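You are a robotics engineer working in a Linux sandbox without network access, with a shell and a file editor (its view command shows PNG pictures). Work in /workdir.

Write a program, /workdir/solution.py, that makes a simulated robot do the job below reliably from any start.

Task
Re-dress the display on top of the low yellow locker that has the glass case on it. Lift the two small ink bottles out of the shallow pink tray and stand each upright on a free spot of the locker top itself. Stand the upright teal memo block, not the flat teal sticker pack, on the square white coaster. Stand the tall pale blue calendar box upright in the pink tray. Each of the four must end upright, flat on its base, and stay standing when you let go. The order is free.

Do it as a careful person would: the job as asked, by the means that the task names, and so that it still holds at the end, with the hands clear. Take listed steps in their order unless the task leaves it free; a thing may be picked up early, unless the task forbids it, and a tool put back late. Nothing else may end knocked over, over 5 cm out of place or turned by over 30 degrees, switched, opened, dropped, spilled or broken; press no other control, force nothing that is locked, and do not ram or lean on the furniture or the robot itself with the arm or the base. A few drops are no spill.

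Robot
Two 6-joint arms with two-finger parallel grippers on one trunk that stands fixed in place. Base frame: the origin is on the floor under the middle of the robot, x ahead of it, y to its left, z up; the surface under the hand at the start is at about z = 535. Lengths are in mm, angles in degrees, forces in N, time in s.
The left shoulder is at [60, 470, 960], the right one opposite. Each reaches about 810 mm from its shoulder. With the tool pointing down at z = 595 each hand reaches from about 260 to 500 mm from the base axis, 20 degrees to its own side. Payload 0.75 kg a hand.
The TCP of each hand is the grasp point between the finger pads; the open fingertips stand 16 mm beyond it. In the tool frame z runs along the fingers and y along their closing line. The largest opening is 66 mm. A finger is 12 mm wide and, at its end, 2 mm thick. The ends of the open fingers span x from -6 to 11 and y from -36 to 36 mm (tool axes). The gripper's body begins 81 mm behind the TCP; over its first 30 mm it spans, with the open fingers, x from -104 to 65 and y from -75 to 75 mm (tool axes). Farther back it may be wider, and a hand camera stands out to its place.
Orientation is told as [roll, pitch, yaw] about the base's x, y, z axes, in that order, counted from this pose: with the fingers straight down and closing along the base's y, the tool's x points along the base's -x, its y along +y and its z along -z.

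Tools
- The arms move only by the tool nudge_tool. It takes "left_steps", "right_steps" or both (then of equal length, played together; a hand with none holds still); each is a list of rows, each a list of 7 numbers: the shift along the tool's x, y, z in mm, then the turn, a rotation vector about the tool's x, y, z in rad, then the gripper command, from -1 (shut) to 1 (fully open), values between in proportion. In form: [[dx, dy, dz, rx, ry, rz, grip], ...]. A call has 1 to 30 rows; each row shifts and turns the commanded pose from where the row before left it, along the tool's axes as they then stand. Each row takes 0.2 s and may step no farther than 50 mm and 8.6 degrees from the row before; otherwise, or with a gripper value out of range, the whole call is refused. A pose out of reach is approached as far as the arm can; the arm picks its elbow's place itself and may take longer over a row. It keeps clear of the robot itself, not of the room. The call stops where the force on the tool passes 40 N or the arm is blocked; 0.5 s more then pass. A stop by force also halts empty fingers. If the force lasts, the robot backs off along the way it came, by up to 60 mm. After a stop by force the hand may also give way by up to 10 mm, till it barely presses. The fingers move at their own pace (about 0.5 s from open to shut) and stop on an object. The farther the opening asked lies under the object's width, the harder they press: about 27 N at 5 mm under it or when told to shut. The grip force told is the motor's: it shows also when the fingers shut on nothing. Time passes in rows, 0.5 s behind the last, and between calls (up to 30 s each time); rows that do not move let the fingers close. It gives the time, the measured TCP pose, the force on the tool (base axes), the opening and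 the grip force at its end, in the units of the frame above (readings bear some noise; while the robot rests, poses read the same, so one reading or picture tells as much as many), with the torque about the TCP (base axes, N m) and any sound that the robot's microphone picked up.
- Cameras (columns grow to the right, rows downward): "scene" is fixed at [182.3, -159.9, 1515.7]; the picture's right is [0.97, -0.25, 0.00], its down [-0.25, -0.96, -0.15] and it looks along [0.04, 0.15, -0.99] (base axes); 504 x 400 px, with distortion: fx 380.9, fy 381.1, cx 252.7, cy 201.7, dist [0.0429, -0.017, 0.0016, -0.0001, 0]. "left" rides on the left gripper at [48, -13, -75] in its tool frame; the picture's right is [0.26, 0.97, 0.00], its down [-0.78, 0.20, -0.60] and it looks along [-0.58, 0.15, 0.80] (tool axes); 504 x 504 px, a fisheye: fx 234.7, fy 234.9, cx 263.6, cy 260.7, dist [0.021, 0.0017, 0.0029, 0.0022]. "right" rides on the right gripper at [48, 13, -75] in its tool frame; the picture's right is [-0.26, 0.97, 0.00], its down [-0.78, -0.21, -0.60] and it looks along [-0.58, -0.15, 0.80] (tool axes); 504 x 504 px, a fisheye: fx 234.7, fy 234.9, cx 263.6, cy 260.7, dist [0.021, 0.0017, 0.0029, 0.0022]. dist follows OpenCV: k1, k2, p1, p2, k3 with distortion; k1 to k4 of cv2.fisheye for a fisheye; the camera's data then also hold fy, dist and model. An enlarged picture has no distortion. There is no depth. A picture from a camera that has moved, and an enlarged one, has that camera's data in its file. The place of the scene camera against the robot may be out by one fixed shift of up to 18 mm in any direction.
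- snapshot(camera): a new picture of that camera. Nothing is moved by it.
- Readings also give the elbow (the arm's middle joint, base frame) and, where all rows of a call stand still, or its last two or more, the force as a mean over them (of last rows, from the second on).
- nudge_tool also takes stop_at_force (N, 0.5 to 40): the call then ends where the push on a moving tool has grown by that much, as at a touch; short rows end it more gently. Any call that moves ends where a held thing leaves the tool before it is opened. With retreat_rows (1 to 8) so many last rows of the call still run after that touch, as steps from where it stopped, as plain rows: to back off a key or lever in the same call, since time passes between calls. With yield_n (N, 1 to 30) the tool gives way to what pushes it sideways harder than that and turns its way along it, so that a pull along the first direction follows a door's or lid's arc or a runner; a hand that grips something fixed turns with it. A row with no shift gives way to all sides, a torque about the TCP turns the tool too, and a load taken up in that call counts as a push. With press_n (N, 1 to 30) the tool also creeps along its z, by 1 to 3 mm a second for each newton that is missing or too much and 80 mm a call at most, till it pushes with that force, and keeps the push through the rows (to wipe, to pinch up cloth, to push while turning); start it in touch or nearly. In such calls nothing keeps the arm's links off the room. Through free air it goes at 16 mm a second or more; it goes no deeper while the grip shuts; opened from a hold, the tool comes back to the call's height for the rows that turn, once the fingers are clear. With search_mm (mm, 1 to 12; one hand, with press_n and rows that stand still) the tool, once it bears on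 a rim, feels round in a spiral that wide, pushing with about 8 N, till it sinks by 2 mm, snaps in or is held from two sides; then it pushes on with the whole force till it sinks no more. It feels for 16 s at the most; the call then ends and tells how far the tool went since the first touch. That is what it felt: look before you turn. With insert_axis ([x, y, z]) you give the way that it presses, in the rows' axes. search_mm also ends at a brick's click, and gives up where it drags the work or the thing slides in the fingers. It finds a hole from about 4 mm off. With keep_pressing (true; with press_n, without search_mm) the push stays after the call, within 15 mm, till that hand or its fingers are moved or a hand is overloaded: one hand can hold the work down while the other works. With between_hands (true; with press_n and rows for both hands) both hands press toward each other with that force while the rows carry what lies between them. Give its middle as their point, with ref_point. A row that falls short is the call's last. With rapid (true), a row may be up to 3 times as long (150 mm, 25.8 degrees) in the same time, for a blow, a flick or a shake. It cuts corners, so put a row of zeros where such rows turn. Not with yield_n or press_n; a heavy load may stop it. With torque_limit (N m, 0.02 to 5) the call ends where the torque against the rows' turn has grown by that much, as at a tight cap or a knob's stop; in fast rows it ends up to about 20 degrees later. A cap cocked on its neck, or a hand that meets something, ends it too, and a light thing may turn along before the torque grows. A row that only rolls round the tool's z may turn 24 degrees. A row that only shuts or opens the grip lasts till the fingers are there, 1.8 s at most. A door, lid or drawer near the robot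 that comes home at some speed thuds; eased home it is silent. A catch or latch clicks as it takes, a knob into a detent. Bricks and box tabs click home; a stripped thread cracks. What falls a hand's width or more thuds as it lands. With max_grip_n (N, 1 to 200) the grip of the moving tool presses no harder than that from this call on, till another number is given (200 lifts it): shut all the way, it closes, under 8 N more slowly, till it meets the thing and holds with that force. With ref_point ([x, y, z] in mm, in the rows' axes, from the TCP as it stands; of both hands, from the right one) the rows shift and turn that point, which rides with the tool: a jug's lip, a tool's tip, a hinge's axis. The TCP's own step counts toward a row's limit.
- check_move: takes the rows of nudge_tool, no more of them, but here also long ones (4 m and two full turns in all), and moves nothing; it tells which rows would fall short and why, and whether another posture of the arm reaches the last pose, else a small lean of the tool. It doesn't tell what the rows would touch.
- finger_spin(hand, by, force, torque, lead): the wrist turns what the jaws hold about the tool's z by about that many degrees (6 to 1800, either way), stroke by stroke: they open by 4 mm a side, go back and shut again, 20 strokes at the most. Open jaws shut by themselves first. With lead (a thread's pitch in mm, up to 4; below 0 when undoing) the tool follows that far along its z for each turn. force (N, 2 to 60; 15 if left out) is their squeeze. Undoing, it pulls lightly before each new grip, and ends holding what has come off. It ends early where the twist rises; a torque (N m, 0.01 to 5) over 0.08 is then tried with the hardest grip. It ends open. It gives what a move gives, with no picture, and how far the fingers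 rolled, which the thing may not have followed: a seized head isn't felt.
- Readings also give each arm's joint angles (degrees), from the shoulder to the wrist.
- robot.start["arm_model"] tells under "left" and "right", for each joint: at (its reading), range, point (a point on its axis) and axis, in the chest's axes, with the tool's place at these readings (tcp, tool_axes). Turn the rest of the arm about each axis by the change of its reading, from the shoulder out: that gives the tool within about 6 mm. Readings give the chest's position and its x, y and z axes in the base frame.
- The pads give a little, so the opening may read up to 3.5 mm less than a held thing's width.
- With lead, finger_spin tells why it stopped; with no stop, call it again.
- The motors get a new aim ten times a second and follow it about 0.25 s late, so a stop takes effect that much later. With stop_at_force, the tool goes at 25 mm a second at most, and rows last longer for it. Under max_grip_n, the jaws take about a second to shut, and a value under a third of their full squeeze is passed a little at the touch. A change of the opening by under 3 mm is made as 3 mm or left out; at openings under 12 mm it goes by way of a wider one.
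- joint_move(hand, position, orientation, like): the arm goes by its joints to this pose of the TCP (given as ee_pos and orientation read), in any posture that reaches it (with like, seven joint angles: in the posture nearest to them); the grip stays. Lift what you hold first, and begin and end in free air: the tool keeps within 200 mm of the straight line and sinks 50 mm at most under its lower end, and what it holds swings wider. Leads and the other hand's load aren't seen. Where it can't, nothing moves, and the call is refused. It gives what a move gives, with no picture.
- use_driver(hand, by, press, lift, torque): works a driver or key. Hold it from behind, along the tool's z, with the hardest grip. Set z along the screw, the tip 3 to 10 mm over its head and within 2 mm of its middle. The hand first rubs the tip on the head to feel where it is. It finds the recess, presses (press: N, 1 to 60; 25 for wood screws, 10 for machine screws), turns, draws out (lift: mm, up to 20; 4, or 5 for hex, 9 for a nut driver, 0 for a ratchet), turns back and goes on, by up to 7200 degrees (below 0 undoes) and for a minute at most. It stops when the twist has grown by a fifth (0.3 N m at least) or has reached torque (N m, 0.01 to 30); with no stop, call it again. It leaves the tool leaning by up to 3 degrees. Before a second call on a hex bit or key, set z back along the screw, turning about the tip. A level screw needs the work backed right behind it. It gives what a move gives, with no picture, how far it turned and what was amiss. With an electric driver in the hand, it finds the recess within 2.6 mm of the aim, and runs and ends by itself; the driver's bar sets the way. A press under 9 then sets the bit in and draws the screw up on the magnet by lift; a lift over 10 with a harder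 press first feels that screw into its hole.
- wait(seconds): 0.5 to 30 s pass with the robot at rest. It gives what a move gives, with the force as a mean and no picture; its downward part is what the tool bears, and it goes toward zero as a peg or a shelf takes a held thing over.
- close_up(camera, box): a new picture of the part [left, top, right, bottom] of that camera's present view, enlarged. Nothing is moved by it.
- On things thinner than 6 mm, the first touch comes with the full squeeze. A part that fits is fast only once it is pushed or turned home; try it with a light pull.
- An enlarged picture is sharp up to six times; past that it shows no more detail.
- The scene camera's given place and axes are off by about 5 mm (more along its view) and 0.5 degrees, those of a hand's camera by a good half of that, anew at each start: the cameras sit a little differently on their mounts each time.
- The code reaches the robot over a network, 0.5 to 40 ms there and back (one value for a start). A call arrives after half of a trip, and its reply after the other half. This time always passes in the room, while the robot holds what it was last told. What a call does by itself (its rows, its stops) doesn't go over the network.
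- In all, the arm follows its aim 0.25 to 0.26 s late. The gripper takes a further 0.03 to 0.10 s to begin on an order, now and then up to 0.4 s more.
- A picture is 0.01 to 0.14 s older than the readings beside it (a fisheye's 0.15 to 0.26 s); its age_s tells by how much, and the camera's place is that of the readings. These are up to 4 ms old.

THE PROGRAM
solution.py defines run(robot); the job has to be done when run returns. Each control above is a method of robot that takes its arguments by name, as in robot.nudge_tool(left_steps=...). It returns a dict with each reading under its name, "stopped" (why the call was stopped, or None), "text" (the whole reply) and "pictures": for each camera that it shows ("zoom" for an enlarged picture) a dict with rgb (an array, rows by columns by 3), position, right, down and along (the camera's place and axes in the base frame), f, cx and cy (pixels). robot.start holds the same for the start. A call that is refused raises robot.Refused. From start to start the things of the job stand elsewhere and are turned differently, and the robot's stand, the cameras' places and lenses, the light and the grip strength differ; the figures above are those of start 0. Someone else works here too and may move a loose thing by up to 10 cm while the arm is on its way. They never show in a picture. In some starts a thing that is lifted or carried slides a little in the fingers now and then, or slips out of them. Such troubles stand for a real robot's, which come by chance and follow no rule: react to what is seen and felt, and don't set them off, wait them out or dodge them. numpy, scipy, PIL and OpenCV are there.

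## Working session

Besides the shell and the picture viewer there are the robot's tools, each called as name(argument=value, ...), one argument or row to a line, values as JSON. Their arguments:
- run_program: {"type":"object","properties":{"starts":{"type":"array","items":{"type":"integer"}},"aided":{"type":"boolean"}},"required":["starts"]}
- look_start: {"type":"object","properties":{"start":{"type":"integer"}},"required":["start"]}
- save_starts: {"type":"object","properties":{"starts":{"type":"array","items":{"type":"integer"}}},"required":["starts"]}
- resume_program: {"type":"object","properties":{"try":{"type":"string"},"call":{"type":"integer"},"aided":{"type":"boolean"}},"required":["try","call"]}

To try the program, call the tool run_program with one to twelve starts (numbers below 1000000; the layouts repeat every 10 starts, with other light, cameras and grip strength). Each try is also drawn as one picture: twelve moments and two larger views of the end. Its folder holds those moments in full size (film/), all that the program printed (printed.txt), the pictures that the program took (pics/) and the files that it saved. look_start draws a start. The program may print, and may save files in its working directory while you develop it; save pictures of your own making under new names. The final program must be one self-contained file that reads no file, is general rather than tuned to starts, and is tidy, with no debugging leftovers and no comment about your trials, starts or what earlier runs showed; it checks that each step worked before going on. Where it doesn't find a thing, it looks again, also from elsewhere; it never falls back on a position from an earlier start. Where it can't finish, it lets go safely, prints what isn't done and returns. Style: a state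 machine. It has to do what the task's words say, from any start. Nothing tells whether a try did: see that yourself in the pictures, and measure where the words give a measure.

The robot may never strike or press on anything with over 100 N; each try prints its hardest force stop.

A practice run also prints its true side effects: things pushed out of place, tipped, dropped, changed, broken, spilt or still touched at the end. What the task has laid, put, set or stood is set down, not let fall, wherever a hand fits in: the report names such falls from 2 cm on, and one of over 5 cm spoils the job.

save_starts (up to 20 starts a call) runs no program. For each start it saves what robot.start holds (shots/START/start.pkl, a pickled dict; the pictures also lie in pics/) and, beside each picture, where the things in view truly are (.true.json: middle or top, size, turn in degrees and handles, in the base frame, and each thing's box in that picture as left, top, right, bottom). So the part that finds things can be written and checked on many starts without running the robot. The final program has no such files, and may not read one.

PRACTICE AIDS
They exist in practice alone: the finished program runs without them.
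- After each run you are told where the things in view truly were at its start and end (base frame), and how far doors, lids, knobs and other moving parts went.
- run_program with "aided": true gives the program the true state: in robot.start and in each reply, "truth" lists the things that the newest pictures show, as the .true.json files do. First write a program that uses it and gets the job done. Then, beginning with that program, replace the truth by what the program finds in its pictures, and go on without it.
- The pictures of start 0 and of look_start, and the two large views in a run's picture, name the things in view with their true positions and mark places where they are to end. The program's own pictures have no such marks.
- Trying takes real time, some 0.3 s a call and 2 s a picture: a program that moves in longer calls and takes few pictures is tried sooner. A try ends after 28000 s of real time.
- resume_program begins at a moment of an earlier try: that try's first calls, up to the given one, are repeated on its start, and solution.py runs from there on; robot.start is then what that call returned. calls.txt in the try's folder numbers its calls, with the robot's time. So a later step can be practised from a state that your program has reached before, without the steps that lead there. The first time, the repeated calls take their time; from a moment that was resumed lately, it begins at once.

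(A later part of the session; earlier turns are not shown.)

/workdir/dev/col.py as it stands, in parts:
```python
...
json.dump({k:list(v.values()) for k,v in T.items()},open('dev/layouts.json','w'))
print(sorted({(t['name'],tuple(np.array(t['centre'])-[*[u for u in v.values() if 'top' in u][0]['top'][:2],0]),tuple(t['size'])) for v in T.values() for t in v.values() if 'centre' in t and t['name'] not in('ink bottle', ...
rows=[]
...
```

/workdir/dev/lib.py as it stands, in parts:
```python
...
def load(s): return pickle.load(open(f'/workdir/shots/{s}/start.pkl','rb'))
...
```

View /workdir/view/o.png

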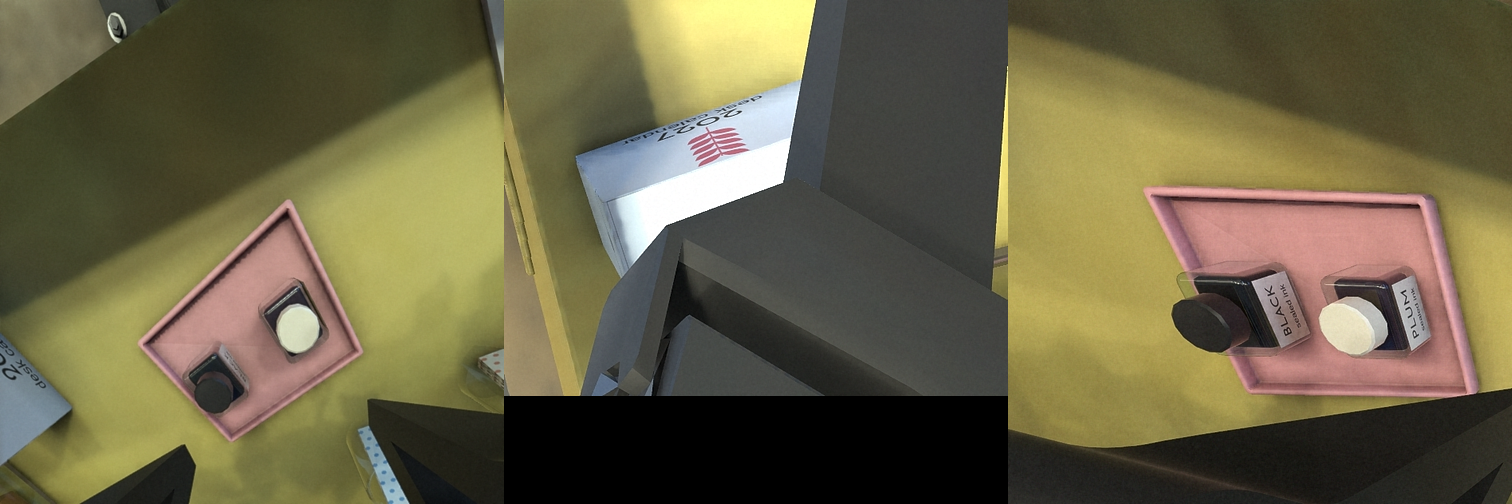

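```bash
cd /workdir; sed -i "s/tuple(t\['size'\]))/tuple(t.get('size',[])))/" dev/col.py; python3 dev/col.py
```

```text
[('candy pouch', ((234), (56), (750)), (125, 54, 180)), ('candy pouch', ((234), (73), (1055)), (125, 57, 180)), ('candy pouch', ((235), (-72), (750)), (125, 54, 180)), ('candy pouch', ((301), (-77), (750)), (125, 56, 180)), ('candy pouch', ((301), (61), (750)), (125, 54, 180)), ('display glass', ((90), (225), (600)), (66, 63, 130)), ('display glass', ((120), (116), (573)), (66, 63, 75)), ('enamel pin box', ((-10), (-300), (554)), (80, 50, 30)), ('enamel pin box', ((20), (-390), (571)), (75, 60, 65)), ('enamel pin box', ((70), (-300), (574)), (80, 70, 70)), ('glass display case lid', ((39), (-440), (633)), ()), ('greeting card', ((323), (358), (978)), (108, 140, 3)), ('greeting card', ((326), (356), (978)), (108, 140, 3)), ('potted plant', ((228), (-98), (1022)), (96, 96, 114)), ('potted plant', ((303), (382), (767)), (77, 77, 95)), ('sticker pack', ((13), (356), (539)), (55, 75, 8)), ('sticker pack', ((41), (473), (539)), (55, 75, 8)), ('wooden bookmark', ((100), (225), (640)), (36, 200, 2)), ('wooden bookmark', ((103), (225), (640)), (36, 200, 2)), ('wooden bookmark', ((106), (225), (640)), (36, 200, 2)), ('wooden bookmark', ((149), (116), (633)), (36, 200, 2)), ('wooden bookmark', ((151), (116), (632)), (36, 200, 2)), ('wooden bookmark', ((154), (116), (633)), (36, 200, 2))]
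0 [ 182.3 -159.9 1515.7] 381 | 1 [ 181.8  -17.8 1518.8] 479 | 2 [ 364.7  115.1 1573.4] 378 | 3 [ 105.9  244.3 1855.5] 534 | 4 [ 546.9 -172.3 1465.5] 400 | 5 [ 261.    84.6 1867.2] 534 | 6 [ 183.2  -17.6 1523.4] 393 | 7 [ 252.2   48.9 1562.1] 307 | 8 [ 164.8 -267.7 1863.7] 534 | 9 [ 597.6  -84.8 1451.7] 462 | 10 [ 140.   -61.6 1515.1] 474 | 11 [ 243.5   41.2 1525.5] 384 | 12 [ 501.8  291.6 1519.4] 351 | 13 [ 506.3  -18.5 1521.4] 508 | 14 [  61.4 -313.  1770.9] 534 | 15 [ 232.2  -45.2 1518.2] 408 | 16 [ 489.5 -213.5 1852.5] 534 | 17 [  64.9  146.4 1518. ] 410 | 18 [ 121.1 -217.8 1505.1] 480 | 19 [  74.6   45.1 1462.7] 534 | 20 [ 221.3   -3.7 1520.7] 361 | 21 [ 487.3 -217.  1489.1] 411 | 22 [ 552.4  198.7 1532.6] 357 | 23 [ 413.7  197.7 1534.1] 382 | 24 [ 426.7  -41.6 1494.8] 387 | 25 [ 111.  -218.1 1472.1] 483 | 26 [ 503.3  112.5 1479.1] 381 | 27 [ 345.   453.  1811.4] 534 | 28 [ 204.4  188.4 1488.1] 483 | 29 [ 598.3 -107.7 1443. ] 447 | 30 [ 233.4   21.8 1518.8] 388 | 31 [ 211.6   28.5 1522.4] 368 | 32 [ 198.7  121.4 1562.3] 444 | 33 [  71.3  410.6 1806.1] 534 | 34 [ 592.7   21.  1461.6] 464 | 35 [ 157.6 -101.8 1504.4] 430 | 36 [  89.9   91.  1492.5] 391 | 37 [ 270.3  157.  1543.2] 382 | 38 [ 493.5  149.5 1482.8] 404 | 39 [ 497.6  -51.6 1498.1] 469 | 40 [ 126.8  -52.3 1868.8] 534 | 41 [ 230.  -314.4 1468.8] 423 | 42 [ 201.3   71.7 1566.9] 370 | 43 [ 391.9   56.7 1542.3] 390 | 44 [ 454.2 -201.7 1476. ] 418 | 45 [ 111.8 -278.5 1453. ] 422 | 46 [ 301.5 -120.3 1528.7] 404 | 47 [ 214.3  -56.7 1554.5] 315 | 48 [ 208.5 -115.9 1531.4] 435 | 49 [ 396.7 -138.  1487.2] 482 | 50 [ 190.8  -25.5 1520.1] 411 | 51 [ 282.7   63.7 1526.4] 391 | 52 [-137.4  -34.2 1831.2] 534 | 53 [   7.9 -271.1 1813.2] 534 | 54 [ 444.1  -23.1 1493.1] 438 | 55 [ 145.6   69.6 1503.8] 459 | 56 [ 220.1 -125.2 1526.5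] 387 | 57 [ 231.   161.7 1538.5] 382 | 58 [ -65.9   88.1 1816.6] 534 | 59 [ 602.8   43.8 1463.6] 393 | 
```

View /workdir/view/o.png

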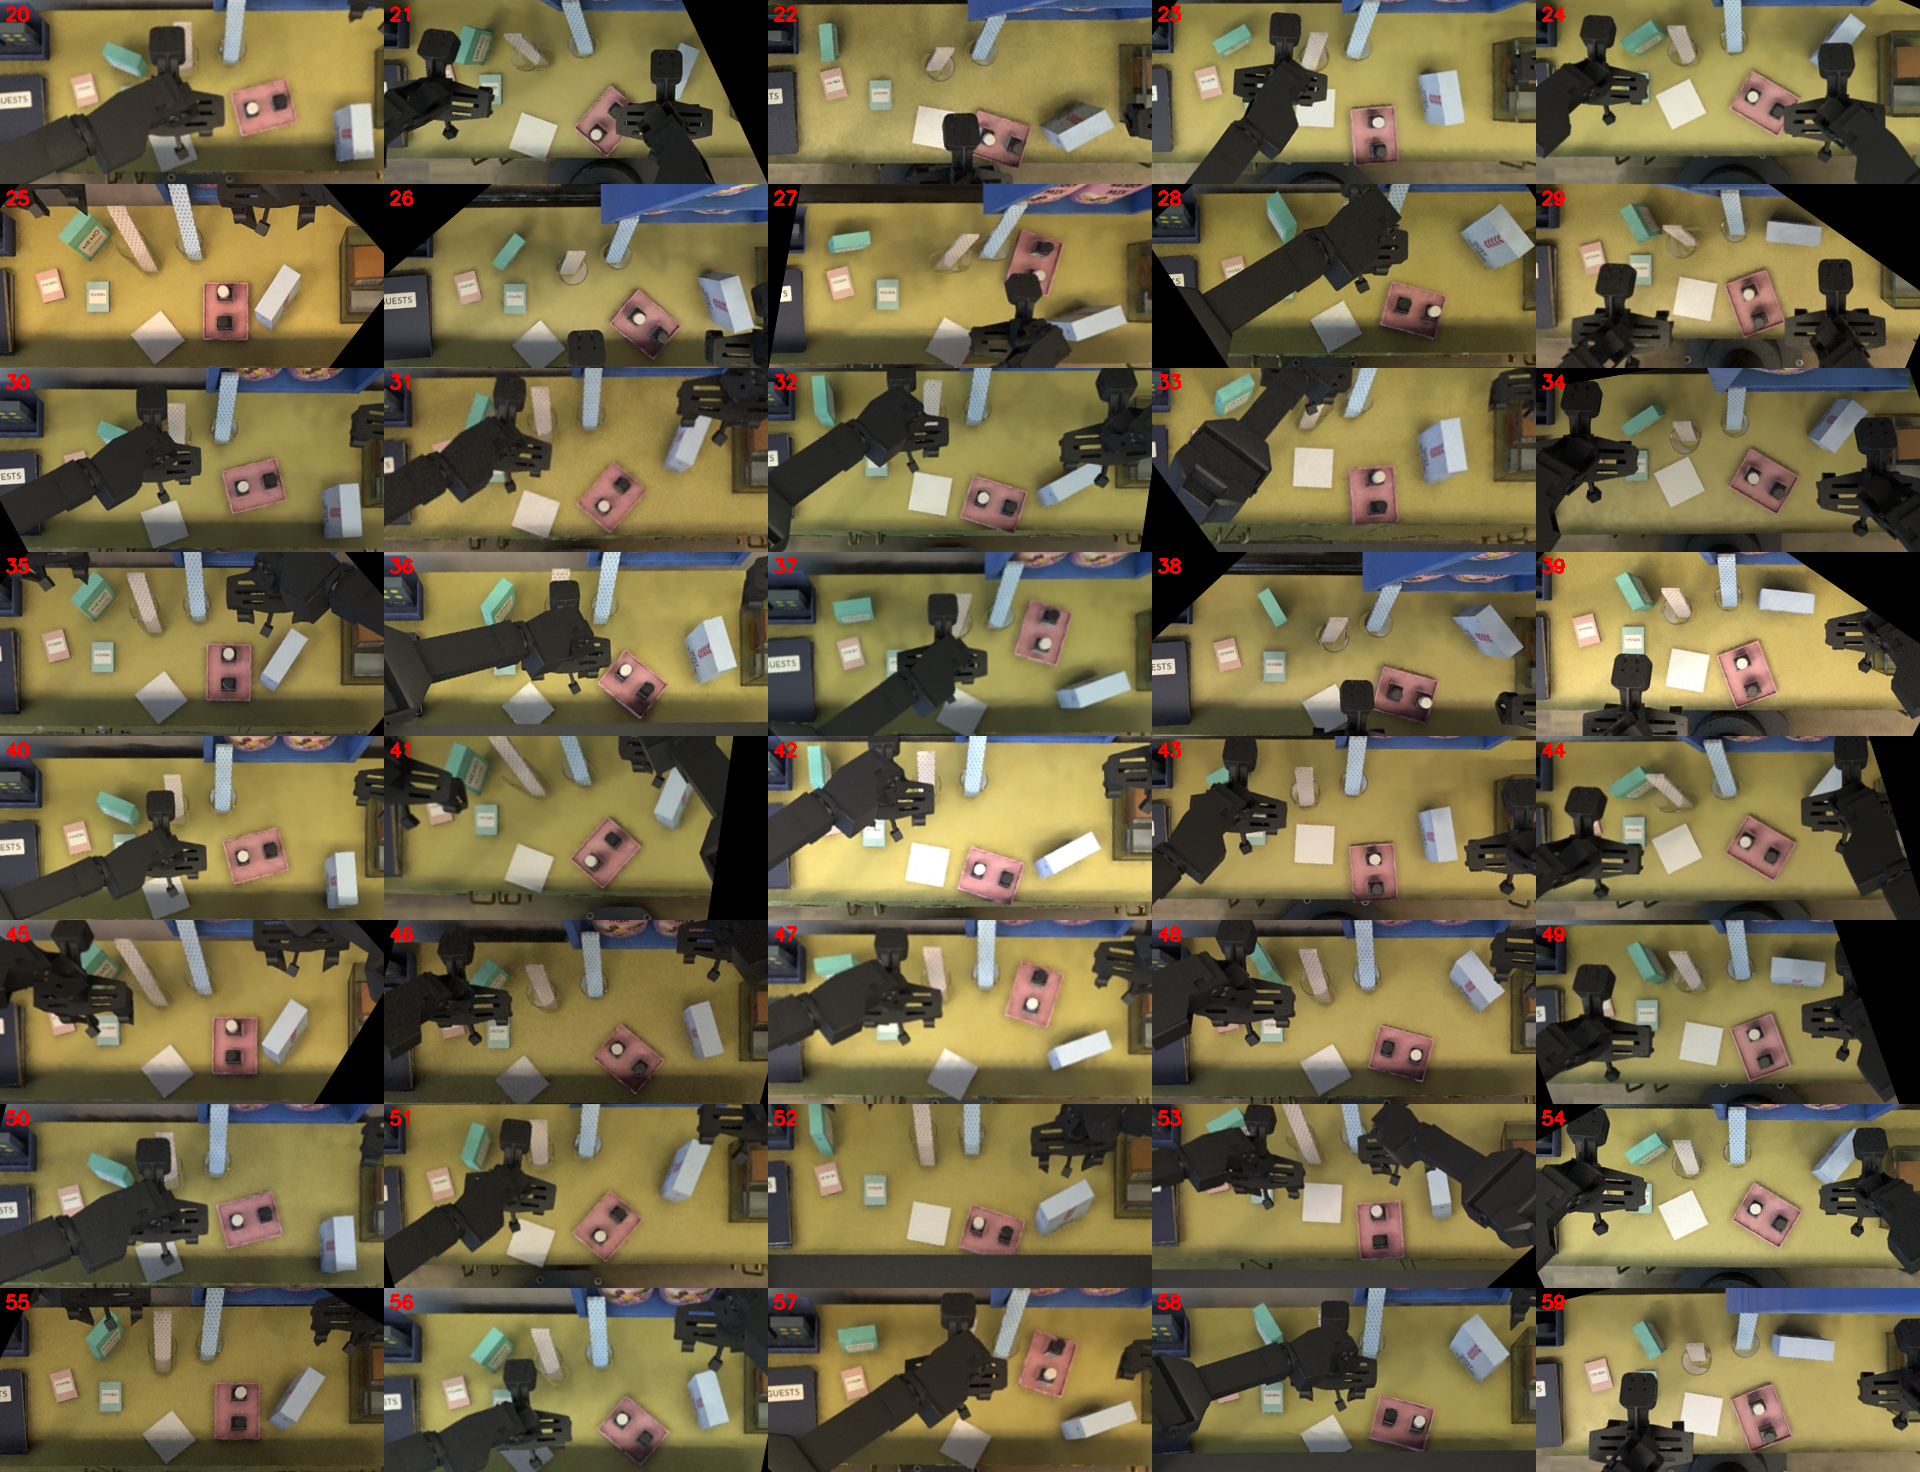

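```bash
cd /workdir; cat > solution.py <<'E'
import numpy as np, pickle, time
from scipy.spatial.transform import Rotation as Rot
R0=np.diag([-1.,1,-1])
LOG=[]
def ori(o): return Rot.from_euler('xyz',o,degrees=True).as_matrix()@R0
def pose(r,h): return np.array(r[h+'_ee_pos'],float),ori(r[h+'_orientation'])
def rows(p0,R0_,p1,R1,g,step=30,rs=8):
    rv=Rot.from_matrix(R0_.T@R1).as_rotvec()
    n=int(max(1,np.ceil(np.linalg.norm(p1-p0)/step),np.ceil(np.degrees(np.linalg.norm(rv))/rs)))
    out=[];R=R0_
    for i in range(n):
        out.append([*(R.T@(p1-p0)/n),*(rv/n),g]); R=R@Rot.from_rotvec(rv/n).as_matrix()
    return [[float(x) for x in r] for r in out]
def run(robot):
    r=robot.start
    top=[t for t in r['truth'] if 'top' in t][0]['top']
    cmd={h:pose(r,h) for h in('left','right')}
    def go(h,p,o,pic=True,g=1):
        p=np.array(p,float);R=ori(o)
        r=robot.nudge_tool(**{h+'_steps':rows(*cmd[h],p,R,g)+[[0,0,0,0,0,0,g]]*2}); cmd[h]=(p,R)
        e=dict(h=h,cmd=cmd[h],r={k:v for k,v in r.items() if k not in('text','truth')})
        if pic: e['pic']=robot.snapshot(camera=h)['pictures'][h]
        LOG.append(e); print(h,p,o,r[h+'_ee_pos'],r[h+'_orientation'],r[h+'_ft_force'],r['stopped'])
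    go('left',[300,420,850],[0,0,0],False)
    go('right',[300,-470,850],[0,0,0],False)
    LOG.append(dict(scene=robot.snapshot(camera='scene')['pictures']['scene']))
    for h,sg in(('right',-1),('left',1)):
        Y=top[1]+(0 if h=='right' else 300)
        for (x,y,z,o) in [(330,sg*120,840,[0,0,0]),(330,0,780,[0,0,0]),(330,0,780,[0,0,60]),(330,0,780,[0,0,120]),(330,0,780,[0,0,30]),(330,0,780,[0,0,-60]),(330,0,780,[0,0,-110]),
              (330,0,780,[0,0,0]),(330,0,780,[0,20,0]),(330,0,780,[0,-20,0]),(330,0,780,[20,0,0]),(330,0,780,[-20,0,0]),(330,0,780,[0,0,0]),
              (300,0,690,[0,0,0]),(300,0,720,[0,0,0]),(300,-sg*60,720,[0,0,0]),(300,-sg*30,720,[0,0,0]),(300,-sg*30,800,[0,0,0]),(440,0,800,[0,0,0]),(440,sg*100,800,[0,0,0])]:
            go(h,[x,Y+y,z],o)
        go(h,[300,sg*450,850],[0,0,0],False,g=-1)
        for g in(-1,0,0.4): go(h,[300,sg*450,850],[0,0,0],True,g=g)
    pickle.dump(dict(log=LOG,start=dict(robot.start)),open('log.pkl','wb'))
E
```

```text
(no output)
```

run_program(
  starts=[1,3,8],
  aided=true,
)

```text
start 1: the program ran to its end; ended at 103 s after 97 calls; force stops 0; side effects: none; picture: runs/005_start1/film.png
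truly, at the start (base frame, mm): ink bottle middle [381.0, -101.0, 567.0], turned -131.0 degrees; near locker top top [420.0, -140.0, 535.0], turned -90.0 degrees; ink bottle middle [329.0, -55.0, 567.0], turned -131.0 degrees; memo block middle [538.0, 235.0, 585.0], turned 161.0 degrees; coaster middle [315.0, 111.0, 537.0], turned 70.0 degrees; boxed desk calendar middle [477.0, -250.0, 590.0], turned 158.0 degrees; nib drying tray middle [355.0, -78.0, 542.0], turned -41.0 degrees; candy pouch middle [655.0, -212.0, 750.0], turned -91.0 degrees; wooden bookmark middle [520.0, 85.0, 640.0], turned -90.0 degrees; wooden bookmark middle [523.0, 85.0, 640.0], turned -90.0 degrees; wooden bookmark middle [526.0, 85.0, 640.0], turned -90.0 degrees; candy pouch middle [654.0, -84.0, 750.0], turned -89.0 degrees; candy pouch middle [721.0, -217.0, 750.0], turned -91.0 degrees; display glass middle [510.0, 85.0, 600.0], turned 0.0 degrees; potted plant middle [723.0, 242.0, 767.0], turned 85.0 degrees; wooden bookmark middle [569.0, -24.0, 633.0], turned -90.0 degrees
truly, at the end (base frame, mm): ink bottle middle [381.0, -101.0, 567.0], turned -131.0 degrees; near locker top top [420.0, -140.0, 535.0], turned -90.0 degrees; ink bottle middle [329.0, -55.0, 567.0], turned -131.0 degrees; memo block middle [538.0, 235.0, 585.0], turned 161.0 degrees; coaster middle [315.0, 111.0, 537.0], turned 70.0 degrees; boxed desk calendar middle [477.0, -250.0, 590.0], turned 158.0 degrees; nib drying tray middle [355.0, -78.0, 542.0], turned -41.0 degrees; glass display case lid middle [459.0, -580.0, 633.0], turned to -0.0 degrees (shut 0.0, open 100.0); guest book middle [390.0, 500.0, 559.0], turned -86.0 degrees; enamel pin box middle [410.0, -440.0, 554.0], turned -91.0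 degrees; enamel pin box middle [440.0, -530.0, 571.0], turned -85.0 degrees; guest book middle [390.0, 500.0, 543.0], turned -90.0 degrees; enamel pin box middle [490.0, -440.0, 574.0], turned -88.0 degrees; glass display case middle [460.0, -580.0, 582.0], turned -90.0 degrees; sticker pack middle [461.0, 333.0, 539.0], turned -75.0 degrees; enamel pin box middle [420.0, -630.0, 546.0], turned -96.0 degrees
truly, parts that move: glass display case lid turns from 0 (shut) to 100 (open) degrees: -0 at the start, -0 to -0 on the way, -0 at the end
6] None
right [ 300. -450.  850.] [0, 0, 0] [301.6, -449.2, 850.6] [0.3, -0.3, 0.3] [-4.4, 0.3, -1.8] None
right [ 300. -450.  850.] [0, 0, 0] [301.7, -449.4, 850.5] [0.3, -0.3, 0.3] [-5.6, 0.2, -2.8] None
left [330. 280. 840.] [0, 0, 0] [330.4, 279.5, 845.1] [-0.5, -0.7, 0.0] [-9.7, 7.5, 0.5] None
left [330. 160. 780.] [0, 0, 0] [331.1, 161.2, 785.3] [-0.2, -0.5, 0.0] [-8.0, 9.6, 4.0] None
left [330. 160. 780.] [0, 0, 60] [332.5, 159.5, 785.3] [-0.9, -0.1, 59.7] [-6.0, 8.1, 3.5] None
left [330. 160. 780.] [0, 0, 120] [332.3, 159.1, 785.3] [-0.4, 0.7, 120.0] [-4.9, 6.4, 3.4] None
left [330. 160. 780.] [0, 0, 30] [332.1, 158.9, 785.2] [-0.7, -0.4, 30.0] [-5.0, 4.3, 2.4] None
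left [330. 160. 780.] [0, 0, -60] [332.3, 159.2, 784.9] [0.5, -0.7, -59.5] [-1.2, 1.7, 2.4] None
left [330. 160. 780.] [0, 0, -110] [332.5, 159.2, 784.8] [0.9, 0.0, -109.6] [-0.8, 1.9, 1.8] None
left [330. 160. 780.] [0, 0, 0] [331.4, 159.1, 784.4] [-0.3, -0.5, -0.4] [-4.6, 4.7, 3.7] None
left [330. 160. 780.] [0, 20, 0] [330.8, 158.6, 785.3] [-0.3, 19.1, -0.2] [-12.1, 10.0, 3.3] None
left [330. 160. 780.] [0, -20, 0] [331.4, 163.8, 772.1] [1.3, -19.8, -0.1] [8.3, -11.9, -8.6] None
left [330. 160. 780.] [20, 0, 0] [330.5, 158.6, 785.0] [19.5, -1.0, 0.0] [-9.2, 12.2, 2.7] None
left [330. 160. 780.] [-20, 0, 0] [327.3, 160.7, 772.6] [-19.2, 0.7, 0.0] [8.7, -10.1, -9.1] None
left [330. 160. 780.] [0, 0, 0] [332.1, 159.9, 785.7] [-0.4, -0.7, 0.0] [-8.1, 11.9, 3.2] None
left [300. 160. 690.] [0, 0, 0] [305.8, 156.6, 697.5] [-0.5, -0.9, 0.0] [2.8, -1.3, 5.0] None
left [300. 160. 720.] [0, 0, 0] [300.5, 162.4, 712.8] [0.9, 0.0, -0.1] [7.0, -8.7, -11.5] None
left [300. 100. 720.] [0, 0, 0] [304.4, 100.6, 724.9] [-0.2, -0.9, -0.1] [-6.8, 12.5, 4.7] None
left [300. 130. 720.] [0, 0, 0] [298.0, 132.7, 711.0] [1.4, 0.3, 0.0] [8.2, -12.4, -9.9] None
left [300. 130. 800.] [0, 0, 0] [299.0, 132.8, 790.5] [1.3, 0.2, 0.0] [3.4, -5.1, -10.2] None
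left [440. 160. 800.] [0, 0, 0] [439.6, 159.8, 806.0] [-0.3, -0.7, 0.0] [-15.0, 11.3, 2.2] None
left [440. 260. 800.] [0, 0, 0] [436.8, 260.0, 792.0] [0.6, 1.1, 0.0] [14.5, -9.0, -6.6] None
left [300. 450. 850.] [0, 0, 0] [300.5, 447.8, 849.3] [-0.5, 0.0, 0.1] [12.6, -2.4, -7.7] None
left [300. 450. 850.] [0, 0, 0] [300.2, 447.9, 849.3] [-0.5, 0.0, 0.1] [11.2, -1.9, -8.5] None
left [300. 450. 850.] [0, 0, 0] [299.7, 447.8, 849.4] [-0.5, 0.1, 0.1] [7.5, -1.1, -8.3] None
left [300. 450. 850.] [0, 0, 0] [299.2, 447.8, 849.4] [-0.5, 0.2, 0.1] [9.3, -1.5, -7.7] None

start 3: the program ran to its end; ended at 102 s after 97 calls; force stops 0; side effects: none; picture: runs/005_start3/film.png
truly, at the start (base frame, mm): ink bottle middle [293.0, -82.0, 567.0], turned 95.0 degrees; near locker top top [420.0, -140.0, 535.0], turned -90.0 degrees; ink bottle middle [363.0, -76.0, 567.0], turned 95.0 degrees; memo block middle [556.0, 268.0, 585.0], turned -60.0 degrees; coaster middle [398.0, 67.0, 537.0], turned -93.0 degrees; boxed desk calendar middle [421.0, -223.0, 590.0], turned -171.0 degrees; nib drying tray middle [328.0, -79.0, 542.0], turned -175.0 degrees; wooden bookmark middle [520.0, 85.0, 640.0], turned -90.0 degrees; wooden bookmark middle [523.0, 85.0, 640.0], turned -90.0 degrees; wooden bookmark middle [526.0, 85.0, 640.0], turned -90.0 degrees; display glass middle [510.0, 85.0, 600.0], turned 0.0 degrees; candy pouch middle [655.0, -212.0, 750.0], turned -91.0 degrees; potted plant middle [648.0, -238.0, 1022.0], turned 61.0 degrees; sticker pack middle [433.0, 216.0, 539.0], turned -90.0 degrees; wooden bookmark middle [569.0, -24.0, 633.0], turned -90.0 degrees; wooden bookmark middle [571.0, -24.0, 632.0], turned -90.0 degrees
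truly, at the end (base frame, mm): ink bottle middle [293.0, -82.0, 567.0], turned 95.0 degrees; near locker top top [420.0, -140.0, 535.0], turned -90.0 degrees; ink bottle middle [363.0, -76.0, 567.0], turned 95.0 degrees; memo block middle [556.0, 268.0, 585.0], turned -60.0 degrees; coaster middle [398.0, 67.0, 537.0], turned -93.0 degrees; boxed desk calendar middle [421.0, -223.0, 590.0], turned -171.0 degrees; nib drying tray middle [328.0, -79.0, 542.0], turned -175.0 degrees; glass display case lid middle [459.0, -580.0, 633.0], turned to -0.0 degrees (shut 0.0, open 100.0); guest book middle [390.0, 500.0, 559.0], turned -86.0 degrees; enamel pin box middle [410.0, -440.0, 554.0], turned -91.0 degrees; enamel pin box middle [440.0, -530.0, 571.0], turned -85.0 degrees; guest book middle [390.0, 500.0, 543.0], turned -90.0 degrees; enamel pin box middle [490.0, -440.0, 574.0], turned -88.0 degrees; glass display case middle [460.0, -580.0, 582.0], turned -90.0 degrees; sticker pack middle [461.0, 333.0, 539.0], turned -75.0 degrees; enamel pin box middle [420.0, -630.0, 546.0], turned -96.0 degrees
truly, parts that move: glass display case lid turns from 0 (shut) to 100 (open) degrees: -0 at the start, -0 to -0 on the way, -0 at the end
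, -5.6] None
right [ 300. -450.  850.] [0, 0, 0] [302.8, -449.3, 848.2] [0.8, 0.0, 0.1] [7.5, 0.9, -5.3] None
right [ 300. -450.  850.] [0, 0, 0] [302.5, -448.6, 848.3] [0.5, 0.0, 0.1] [7.8, 1.8, -5.1] None
left [330. 280. 840.] [0, 0, 0] [327.9, 280.7, 843.7] [-0.8, -0.3, 0.2] [-9.1, 7.8, 1.3] None
left [330. 160. 780.] [0, 0, 0] [331.1, 162.3, 784.7] [-0.5, -0.3, 0.0] [-8.7, 12.1, 2.8] None
left [330. 160. 780.] [0, 0, 60] [331.3, 160.2, 784.2] [-0.5, 0.1, 59.9] [-6.7, 9.2, 2.9] None
left [330. 160. 780.] [0, 0, 120] [331.0, 158.6, 784.3] [-0.2, 0.7, 119.9] [-5.1, 7.7, 2.3] None
left [330. 160. 780.] [0, 0, 30] [330.6, 159.3, 784.3] [-0.5, -0.2, 30.5] [-3.8, 5.9, 2.5] None
left [330. 160. 780.] [0, 0, -60] [330.6, 159.2, 784.2] [0.1, -0.4, -59.7] [-3.5, 4.0, 5.0] None
left [330. 160. 780.] [0, 0, -110] [330.7, 159.5, 784.1] [0.4, -0.1, -109.5] [-0.5, 1.2, 3.8] None
left [330. 160. 780.] [0, 0, 0] [330.9, 158.0, 783.7] [-0.6, -0.5, -0.2] [-2.1, 0.2, 3.7] None
left [330. 160. 780.] [0, 20, 0] [330.1, 158.4, 784.3] [-0.4, 19.5, -0.2] [-12.3, 9.9, 2.9] None
left [330. 160. 780.] [0, -20, 0] [330.7, 161.0, 774.0] [0.9, -19.8, 0.0] [8.1, -11.1, -8.5] None
left [330. 160. 780.] [20, 0, 0] [329.5, 159.2, 784.2] [19.4, -0.4, -0.2] [-9.4, 13.5, 2.2] None
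left [330. 160. 780.] [-20, 0, 0] [327.9, 159.6, 773.4] [-19.5, 0.7, -0.3] [10.7, -10.2, -8.7] None
left [330. 160. 780.] [0, 0, 0] [330.5, 159.9, 783.8] [-0.3, -0.5, 0.2] [-9.4, 12.5, 3.0] None
left [300. 160. 690.] [0, 0, 0] [305.5, 155.3, 697.0] [-0.6, -0.7, 0.2] [2.4, -1.8, 5.9] None
left [300. 160. 720.] [0, 0, 0] [299.7, 159.8, 712.5] [0.6, 0.2, 0.2] [8.1, -9.6, -12.2] None
left [300. 100. 720.] [0, 0, 0] [301.9, 100.9, 725.3] [-0.2, -0.5, 0.1] [-8.4, 13.0, 5.1] None
left [300. 130. 720.] [0, 0, 0] [298.6, 132.3, 712.4] [1.2, 0.4, 0.2] [8.2, -12.5, -9.4] None
left [300. 130. 800.] [0, 0, 0] [297.5, 133.8, 790.0] [1.2, 0.5, 0.1] [0.0, -2.3, -8.5] None
left [440. 160. 800.] [0, 0, 0] [437.5, 158.8, 803.7] [-0.5, -0.3, 0.1] [-15.7, 11.5, 1.9] None
left [440. 260. 800.] [0, 0, 0] [435.9, 258.7, 789.9] [0.2, 1.2, 0.1] [14.7, -8.3, -6.1] None
left [300. 450. 850.] [0, 0, 0] [300.9, 447.0, 847.7] [-0.7, 0.1, 0.0] [13.5, -3.1, -6.4] None
left [300. 450. 850.] [0, 0, 0] [300.6, 447.0, 847.7] [-0.7, 0.1, 0.1] [12.2, -2.6, -5.0] None
left [300. 450. 850.] [0, 0, 0] [300.0, 447.0, 847.8] [-0.7, 0.2, 0.1] [7.4, -1.2, -6.9] None
left [300. 450. 850.] [0, 0, 0] [299.5, 447.0, 847.8] [-0.7, 0.3, 0.1] [8.2, -0.7, -7.5] None

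start 8: the program ran to its end; ended at 104 s after 97 calls; force stops 0; side effects: none; picture: runs/005_start8/film.png
truly, at the start (base frame, mm): ink bottle middle [324.0, -121.0, 567.0], turned -15.0 degrees; near locker top top [370.0, -190.0, 535.0], turned -90.0 degrees; ink bottle middle [306.0, -189.0, 567.0], turned -15.0 degrees; memo block middle [525.0, 169.0, 585.0], turned -150.0 degrees; coaster middle [276.0, 33.0, 537.0], turned -150.0 degrees; boxed desk calendar middle [474.0, -329.0, 590.0], turned 38.0 degrees; nib drying tray middle [315.0, -155.0, 542.0], turned 75.0 degrees; wooden bookmark middle [470.0, 35.0, 640.0], turned -90.0 degrees; wooden bookmark middle [473.0, 35.0, 640.0], turned -90.0 degrees; wooden bookmark middle [476.0, 35.0, 640.0], turned -90.0 degrees; display glass middle [460.0, 35.0, 600.0], turned 0.0 degrees; candy pouch middle [605.0, -262.0, 750.0], turned -91.0 degrees; potted plant middle [598.0, -288.0, 1022.0], turned 61.0 degrees; wooden bookmark middle [519.0, -74.0, 633.0], turned -90.0 degrees; wooden bookmark middle [521.0, -74.0, 632.0], turned -90.0 degrees; wooden bookmark middle [524.0, -74.0, 633.0], turned -90.0 degrees
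truly, at the end (base frame, mm): ink bottle middle [324.0, -121.0, 567.0], turned -15.0 degrees; near locker top top [370.0, -190.0, 535.0], turned -90.0 degrees; ink bottle middle [306.0, -189.0, 567.0], turned -15.0 degrees; memo block middle [525.0, 169.0, 585.0], turned -150.0 degrees; coaster middle [276.0, 33.0, 537.0], turned -150.0 degrees; boxed desk calendar middle [474.0, -329.0, 590.0], turned 38.0 degrees; nib drying tray middle [315.0, -155.0, 542.0], turned 75.0 degrees; guest book middle [340.0, 450.0, 559.0], turned -86.0 degrees; glass display case lid middle [409.0, -630.0, 633.0], turned to -0.0 degrees (shut 0.0, open 100.0); enamel pin box middle [360.0, -490.0, 554.0], turned -91.0 degrees; guest book middle [340.0, 450.0, 543.0], turned -90.0 degrees; enamel pin box middle [440.0, -490.0, 574.0], turned -88.0 degrees; enamel pin box middle [390.0, -580.0, 571.0], turned -85.0 degrees; prompt card deck middle [530.0, 425.0, 589.0], turned -90.0 degrees; prompt card deck middle [530.0, 515.0, 589.0], turned -90.0 degrees; glass display case middle [410.0, -630.0, 582.0], turned -90.0 degrees
truly, parts that move: glass display case lid turns from 0 (shut) to 100 (open) degrees: -0 at the start, -0 to -0 on the way, -0 at the end
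7.0] None
right [ 300. -450.  850.] [0, 0, 0] [301.0, -447.3, 845.3] [0.5, 0.7, 0.3] [12.0, 2.8, -6.1] None
right [ 300. -450.  850.] [0, 0, 0] [300.8, -447.8, 845.3] [0.7, 0.7, 0.4] [8.9, 2.2, -6.0] None
left [330. 230. 840.] [0, 0, 0] [329.2, 230.2, 844.6] [-0.8, -0.2, 0.3] [-9.5, 9.5, 0.8] None
left [330. 110. 780.] [0, 0, 0] [330.6, 110.4, 785.1] [-0.6, -0.2, 0.2] [-8.4, 11.7, 3.3] None
left [330. 110. 780.] [0, 0, 60] [330.5, 110.0, 785.6] [-0.3, 0.4, 59.8] [-8.9, 12.3, 3.7] None
left [330. 110. 780.] [0, 0, 120] [331.0, 109.2, 785.5] [0.2, 0.6, 119.9] [-3.1, 5.8, 2.4] None
left [330. 110. 780.] [0, 0, 30] [331.2, 108.8, 785.2] [-0.8, 0.1, 30.1] [-4.7, 5.0, 2.6] None
left [330. 110. 780.] [0, 0, -60] [330.7, 108.6, 784.6] [-0.2, -0.7, -59.8] [-1.3, 0.2, 3.1] None
left [330. 110. 780.] [0, 0, -110] [330.4, 108.8, 784.4] [0.3, -0.6, -109.8] [-5.2, 5.8, 2.6] None
left [330. 110. 780.] [0, 0, 0] [330.7, 109.4, 784.5] [-0.5, -0.2, -0.1] [-0.1, -0.1, 2.7] None
left [330. 110. 780.] [0, 20, 0] [328.9, 108.4, 785.3] [-0.8, 19.7, -0.4] [-12.0, 11.9, 3.4] None
left [330. 110. 780.] [0, -20, 0] [329.9, 113.6, 771.8] [0.8, -19.2, 0.0] [7.7, -12.7, -7.8] None
left [330. 110. 780.] [20, 0, 0] [329.4, 108.7, 785.7] [19.2, -0.3, -0.1] [-9.4, 14.1, 2.7] None
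left [330. 110. 780.] [-20, 0, 0] [326.9, 110.7, 772.1] [-19.4, 1.2, 0.0] [9.4, -10.2, -8.1] None
left [330. 110. 780.] [0, 0, 0] [330.4, 110.2, 786.2] [-0.9, -0.2, 0.2] [-8.2, 11.8, 3.5] None
left [300. 110. 690.] [0, 0, 0] [303.9, 105.9, 698.5] [-1.2, -0.4, 0.2] [2.6, -2.5, 4.4] None
left [300. 110. 720.] [0, 0, 0] [299.2, 112.4, 711.8] [0.4, 0.6, 0.2] [8.6, -10.2, -10.5] None
left [300.  50. 720.] [0, 0, 0] [302.3, 49.8, 726.2] [-0.8, -0.2, 0.2] [-7.3, 13.8, 5.2] None
left [300.  80. 720.] [0, 0, 0] [297.2, 83.3, 709.1] [0.8, 0.8, 0.2] [8.1, -13.5, -10.1] None
left [300.  80. 800.] [0, 0, 0] [297.6, 83.6, 789.4] [0.8, 0.7, 0.2] [3.9, -8.7, -9.1] None
left [440. 110. 800.] [0, 0, 0] [438.3, 108.0, 804.8] [-0.8, -0.1, 0.2] [-14.4, 12.7, 2.1] None
left [440. 210. 800.] [0, 0, 0] [435.3, 210.2, 788.2] [0.2, 1.5, 0.2] [13.9, -10.5, -7.3] None
left [300. 450. 850.] [0, 0, 0] [300.5, 447.4, 845.9] [-1.0, 0.7, 0.2] [12.3, -2.8, -6.8] None
left [300. 450. 850.] [0, 0, 0] [300.0, 447.4, 845.9] [-1.0, 0.7, 0.2] [11.7, -2.6, -7.8] None
left [300. 450. 850.] [0, 0, 0] [298.9, 447.4, 846.1] [-1.1, 0.7, 0.2] [11.6, -2.0, -5.5] None
left [300. 450. 850.] [0, 0, 0] [298.7, 447.9, 846.1] [-1.1, 0.7, 0.1] [10.1, -3.1, -5.2] None
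```

```bash
cd /workdir; cat > dev/kin.py <<'E'
import numpy as np
from scipy.spatial.transform import Rotation as Rot
R0=np.diag([-1.,1,-1])
def ori(o): return Rot.from_euler('xyz',o,degrees=True).as_matrix()@R0
def expm(v): return Rot.from_rotvec(v).as_matrix()
def logm(R): return Rot.from_matrix(R).as_rotvec()
class Kin:
    def __init__(s,start,h):
        m=start['arm_model'][h]; s.idx=[0,1,3,4,5,6]; c=np.array(start['chest position'])
        s.q0=np.radians(np.array(m['at'])[s.idx]); s.pt=np.array(m['point'])[s.idx]+c; s.ax=np.array(m['axis'])[s.idx]; s.ax/=np.linalg.norm(s.ax,axis=1)[:,None]
        s.p=np.array(m['tcp'])+c; u,_,v=np.linalg.svd(np.array(m['tool_axes']).T); s.R=u@v
    def fk(s,q,J=False):
        R=np.eye(3);t=np.zeros(3);A=[];P=[]
        for i in range(6):
            A.append(R@s.ax[i]);P.append(R@s.pt[i]+t)
            Q=expm(s.ax[i]*(q[i]-s.q0[i])); t=R@(s.pt[i]-Q@s.pt[i])+t; R=R@Q
        p=R@s.p+t
        if J: A=np.array(A); return p,R@s.R,np.vstack([np.cross(A,p-np.array(P)).T,A.T])
        return p,R@s.R
    def ik(s,p,R,q):
        for i in range(20):
            a,B,J=s.fk(q,True); q=q+np.linalg.solve(J,np.r_[p-a,logm(R@B.T)])
        return q
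E
cat > dev/lag.py <<'E'
import sys; sys.path.insert(0,'dev')
from lib import *; from kin import *
np.set_printoptions(precision=2,suppress=True,linewidth=200)
for run in ('005_start1','005_start8'):
  D=pickle.load(open(f'runs/{run}/log.pkl','rb')); st=D['start']
  for h in ('right',):
    K=Kin(st,h); qp=K.q0
    for e in D['log']:
        if e.get('h')!=h: continue
        r=e['r']; q=np.radians(np.array(r[h+'_joint angles'])[K.idx]); p,R,J=K.fk(q,True)
        qm=K.ik(np.array(r[h+'_ee_pos']),ori(r[h+'_orientation']),q)
        qc=K.ik(*e['cmd'],q)
        tau=J.T@np.r_[np.array(r[h+'_ft_force'])/1000,r[h+'_wrist_torque']]
        print(np.round(np.linalg.norm(p-r[h+'_ee_pos']),1),'mv',np.degrees(qc-qp).round(0),'lag',np.degrees(qc-qm),'tau',tau); qp=qc
  print()
E
python3 dev/lag.py
```

```text
0.4 mv [-28. -40.  54.  -0. -16. -28.] lag [-0.19 -0.66  0.62 -0.57 -0.46  0.31] tau [ 0.29 -0.4  -4.45  0.08 -2.22 -0.05]
0.4 mv [ 38.  17. -21.   0.   3.  38.] lag [ 0.39  0.89 -0.21  0.01 -0.18  0.48] tau [-0.44  0.98  4.5  -0.13  2.05  0.03]
0.2 mv [ 13.  20. -19.   0.  -1.  13.] lag [ 0.29  0.54 -0.1   0.42 -0.18  0.1 ] tau [-0.5   1.31  5.42 -0.07  2.75  0.04]
0.5 mv [  0.   0.  -0.  -0.   0. -60.] lag [ 0.14  0.57 -0.14  0.47 -0.07 -0.38] tau [ 0.5  -0.06  2.19  0.05  1.22 -0.07]
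0.4 mv [  0.  -0.   0.  -0.  -0. -60.] lag [ 0.13  0.5  -0.09  0.55  0.08 -0.24] tau [ 0.4  -0.06  1.49 -0.    0.74 -0.09]
1.0 mv [-0.  0. -0.  0.  0. 90.] lag [ 0.15  0.48 -0.08  0.62 -0.04  0.13] tau [ 0.37  0.31  2.65  0.03  1.32 -0.08]
0.5 mv [-0. -0.  0.  0. -0. 90.] lag [ 0.15  0.42 -0.04  0.72  0.17 -0.14] tau [-0.2  -1.05 -0.48 -0.18  0.02 -0.06]
0.4 mv [ 0. -0.  0. -0. -0. 50.] lag [ 0.13  0.43 -0.08  0.76  0.17  0.01] tau [ 0.21 -0.08  1.12 -0.09  0.45 -0.1 ]
0.5 mv [  -0.    0.   -0.    0.    0. -110.] lag [ 0.12  0.46 -0.16  0.44  0.09 -0.28] tau [ 0.45 -0.14  0.83  0.06  0.36 -0.04]
0.3 mv [ -6.   8. -13.  15.  20. -14.] lag [-0.01  0.78 -0.51  0.48  0.3  -0.26] tau [ 0.85  1.07  4.96 -0.35  2.82 -0.01]
0.4 mv [ 14. -12.  23. -47. -34.  48.] lag [ 0.2  -1.33  0.46  0.93 -0.55 -0.46] tau [ 0.74  1.05 -3.85 -0.24 -2.25  0.07]
0.3 mv [-14.  -1.   3.  63.  -5. -67.] lag [ 0.06 -0.43  0.37  0.85  0.09 -0.29] tau [-0.05 -0.06 -2.79  0.14 -1.46 -0.1 ]
0.1 mv [ 12.  14. -28. -43.  42.  44.] lag [ 0.18  0.88 -0.66  0.5   0.39 -0.2 ] tau [-0.8   0.92  4.85  0.29  2.84 -0.01]
0.5 mv [ -5.  -9.  16.  12. -23. -11.] lag [-0.02 -1.42  0.75  0.84 -0.88 -0.69] tau [ 0.26  0.11 -5.15 -0.06 -3.06 -0.05]
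0.1 mv [  3.  11.   3.   0. -14.   3.] lag [ 0.39  0.83  0.53  0.81 -0.79 -0.38] tau [-0.64 -2.75 -2.38 -0.1  -0.45  0.05]
0.5 mv [ 0. -5.  1. -0.  4.  0.] lag [ 0.31 -1.48  0.69  0.82 -0.22 -0.46] tau [-0.55  1.1  -3.66 -0.2  -2.72 -0.03]
0.4 mv [  4.   6. -14.  -0.   7.   4.] lag [ 0.37  0.47 -0.09  0.88 -0.23 -0.26] tau [-0.59  0.87  4.93 -0.2   2.68 -0.05]
1.0 mv [-2. -3.  7.  0. -4. -2.] lag [ 0.09 -1.78  0.77  0.93 -0.63 -0.82] tau [ 0.03  0.15 -4.84  0.04 -2.79  0.04]
0.2 mv [  0. -11.   0.  -0.  11.   0.] lag [ 0.09 -1.53  0.28  0.92 -0.2  -0.8 ] tau [ 0.03  1.68 -1.78 -0.12 -2.07 -0.05]
0.3 mv [-15.  11. -21.  -0.  10. -15.] lag [-0.29  1.   -0.79  0.7   0.18 -0.43] tau [-0.1   1.8   5.64 -0.1   3.28 -0.02]
0.4 mv [-10.  -9.  18.  -0.  -9. -10.] lag [-0.2  -1.48  0.49  0.38 -0.25 -0.33] tau [ 0.23  0.01 -5.01 -0.06 -3.06 -0.03]
0.4 mv [-26. -37.  45.  -0.  -8. -26.] lag [-0.02 -0.06  0.15 -0.39  0.23  0.46] tau [ 0.27 -0.18 -3.76  0.08 -2.49 -0.02]
0.3 mv [0. 0. 0. 0. 0. 0.] lag [-0.01 -0.01  0.09 -0.39  0.24  0.48] tau [ 0.4  -0.23 -4.05  0.17 -2.66 -0.02]
0.3 mv [-0.  0. -0.  0. -0. -0.] lag [ 0.07  0.01  0.15 -0.4   0.16  0.65] tau [ 0.21  0.51  1.78 -0.01  0.47 -0.05]
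0.5 mv [ 0. -0.  0.  0.  0.  0.] lag [ 0.12 -0.02  0.16 -0.4   0.18  0.7 ] tau [ 0.21  0.91  2.52 -0.    0.74 -0.05]

0.3 mv [-39. -17.  29.   0. -12. -39.] lag [-0.06 -0.97  0.15 -1.    0.11  0.76] tau [ 0.36 -0.22 -4.66  0.1  -2.47 -0.05]
0.1 mv [ 31.  13. -15.   0.   1.  31.] lag [ 0.37  0.81 -0.6  -0.5   0.57  0.62] tau [-0.5   0.8   4.87 -0.16  2.34  0.02]
0.3 mv [ 15.  19. -15.   0.  -3.  15.] lag [ 0.18  0.92 -0.55  0.01  0.05  0.18] tau [-0.34  0.96  4.61  0.02  2.57  0.06]
0.4 mv [  0.   0.  -0.  -0.   0. -60.] lag [ 0.09  0.5   0.    0.   -0.09 -0.01] tau [ 0.09  0.29  3.3  -0.08  1.68 -0.05]
0.4 mv [  0.  -0.   0.  -0.  -0. -60.] lag [ 0.02  0.47  0.06  0.45 -0.2  -0.81] tau [-0.28  0.19  2.56  0.09  1.46  0.13]
0.1 mv [-0.  0. -0.  0.  0. 90.] lag [0.01 0.43 0.07 0.38 0.05 0.12] tau [ 0.2  -0.85  1.25 -0.11  0.87 -0.11]
0.3 mv [-0. -0.  0.  0. -0. 90.] lag [ 0.03  0.37  0.13  0.24  0.07 -0.05] tau [ 0.09 -0.25  1.47 -0.15  0.81 -0.11]
0.3 mv [ 0. -0.  0. -0. -0. 50.] lag [ 0.03  0.32  0.17  0.16 -0.01  0.21] tau [-0.04 -0.36  1.25 -0.09  0.72 -0.07]
0.5 mv [  -0.    0.   -0.    0.    0. -110.] lag [ 0.01  0.28  0.22  0.32 -0.3  -0.63] tau [-0.19  0.35  2.79  0.11  1.36  0.1 ]
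0.6 mv [ -6.   8. -13.  14.  21. -15.] lag [-0.11  0.5  -0.16  0.06 -0.11 -0.12] tau [ 0.58  0.68  4.19 -0.38  2.39 -0.06]
0.6 mv [ 15. -12.  23. -50. -35.  54.] lag [ 0.27 -1.3   0.27  0.24 -0.12 -0.24] tau [ 0.38  0.62 -4.37 -0.38 -2.01  0.07]
0.4 mv [-16.  -0.   0.  72.  -1. -79.] lag [-0.32 -0.01 -0.2   0.43  0.17 -0.44] tau [ 0.71  0.64  2.22 -0.26  0.76 -0.08]
0.6 mv [ 14.  12. -24. -50.  37.  53.] lag [ 0.27  0.7  -0.45 -0.02  0.22  0.15] tau [-1.29  1.08  5.1   0.13  2.82  0.03]
0.2 mv [ -6.  -8.  13.  14. -22. -14.] lag [-0.02 -1.46  0.42 -0.03 -0.24  0.21] tau [ 0.63  0.4  -4.4   0.13 -2.53 -0.03]
0.4 mv [  3.  12.   3.   0. -15.   3.] lag [ 0.18  0.55  0.59  0.13 -0.29  0.27] tau [ 0.06 -2.69 -2.1  -0.19 -0.38 -0.16]
0.4 mv [-0. -5.  1. -0.  4.  0.] lag [ 0.17 -1.62  0.63  0.03  0.21  0.34] tau [-0.1   1.13 -3.85 -0.11 -2.66 -0.05]
0.4 mv [  5.   5. -12.  -0.   7.   5.] lag [ 0.3   0.43 -0.07  0.11  0.06  0.21] tau [-0.59  0.7   4.57 -0.08  2.32  0.05]
0.8 mv [-3. -3.  6.  0. -3. -3.] lag [-0.08 -1.7   0.72  0.07 -0.38 -0.03] tau [ 0.5   0.76 -4.21  0.18 -2.38  0.04]
0.4 mv [ -0. -12.   0.  -0.  12.   0.] lag [-0.02 -1.48 -0.14 -0.03  0.34  0.  ] tau [-0.2   2.66 -0.66  0.02 -1.55  0.05]
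0.3 mv [-16.  12. -22.  -0.  10. -16.] lag [-0.15  0.46 -0.33 -0.15  0.2   0.13] tau [ 0.36  1.19  5.21  0.01  2.98 -0.04]
0.4 mv [-11.  -8.  14.  -0.  -7. -11.] lag [-0.14 -1.76  0.56 -0.42 -0.42  0.35] tau [ 0.15  0.64 -4.5   0.01 -2.87 -0.02]
0.5 mv [-21. -34.  38.  -0.  -5. -21.] lag [-0.27 -1.45  0.56 -0.64  0.32  0.49] tau [ 0.62  0.07 -4.36  0.24 -3.07 -0.05]
0.8 mv [-0.  0. -0.  0.  0. -0.] lag [-0.25 -1.41  0.49 -0.65  0.36  0.41] tau [ 0.19  0.03 -3.83  0.02 -2.69 -0.04]
0.6 mv [-0. -0.  0. -0.  0.  0.] lag [-0.16 -1.42  0.36 -0.8   0.4   0.72] tau [ 0.47  0.03 -3.9   0.15 -2.5  -0.07]
0.2 mv [ 0.  0. -0.  0. -0.  0.] lag [ 0.12 -1.37  0.3  -1.08  0.42  1.29] tau [ 0.38  0.31 -2.67  0.13 -1.92 -0.05]
```

```bash
cd /workdir; cat > dev/v.py <<'E'
import sys; sys.path.insert(0,'dev')
from lib import *
D=pickle.load(open('runs/005_start8/log.pkl','rb')); P=[e for e in D['log'] if 'pic' in e]
ims=[np.ascontiguousarray(P[i]['pic']['rgb'][:,:,::-1]) for i in (1,3,6,13,20,21,22,36)]
cv2.imwrite('view/o.png',np.vstack([np.hstack(ims[:4]),np.hstack(ims[4:])]))
print([P[i]['r']['right_gripper_width'] for i in (20,21,22)])
E
python3 dev/v.py
```

```text
[0.0, 33.0, 45.9]
```

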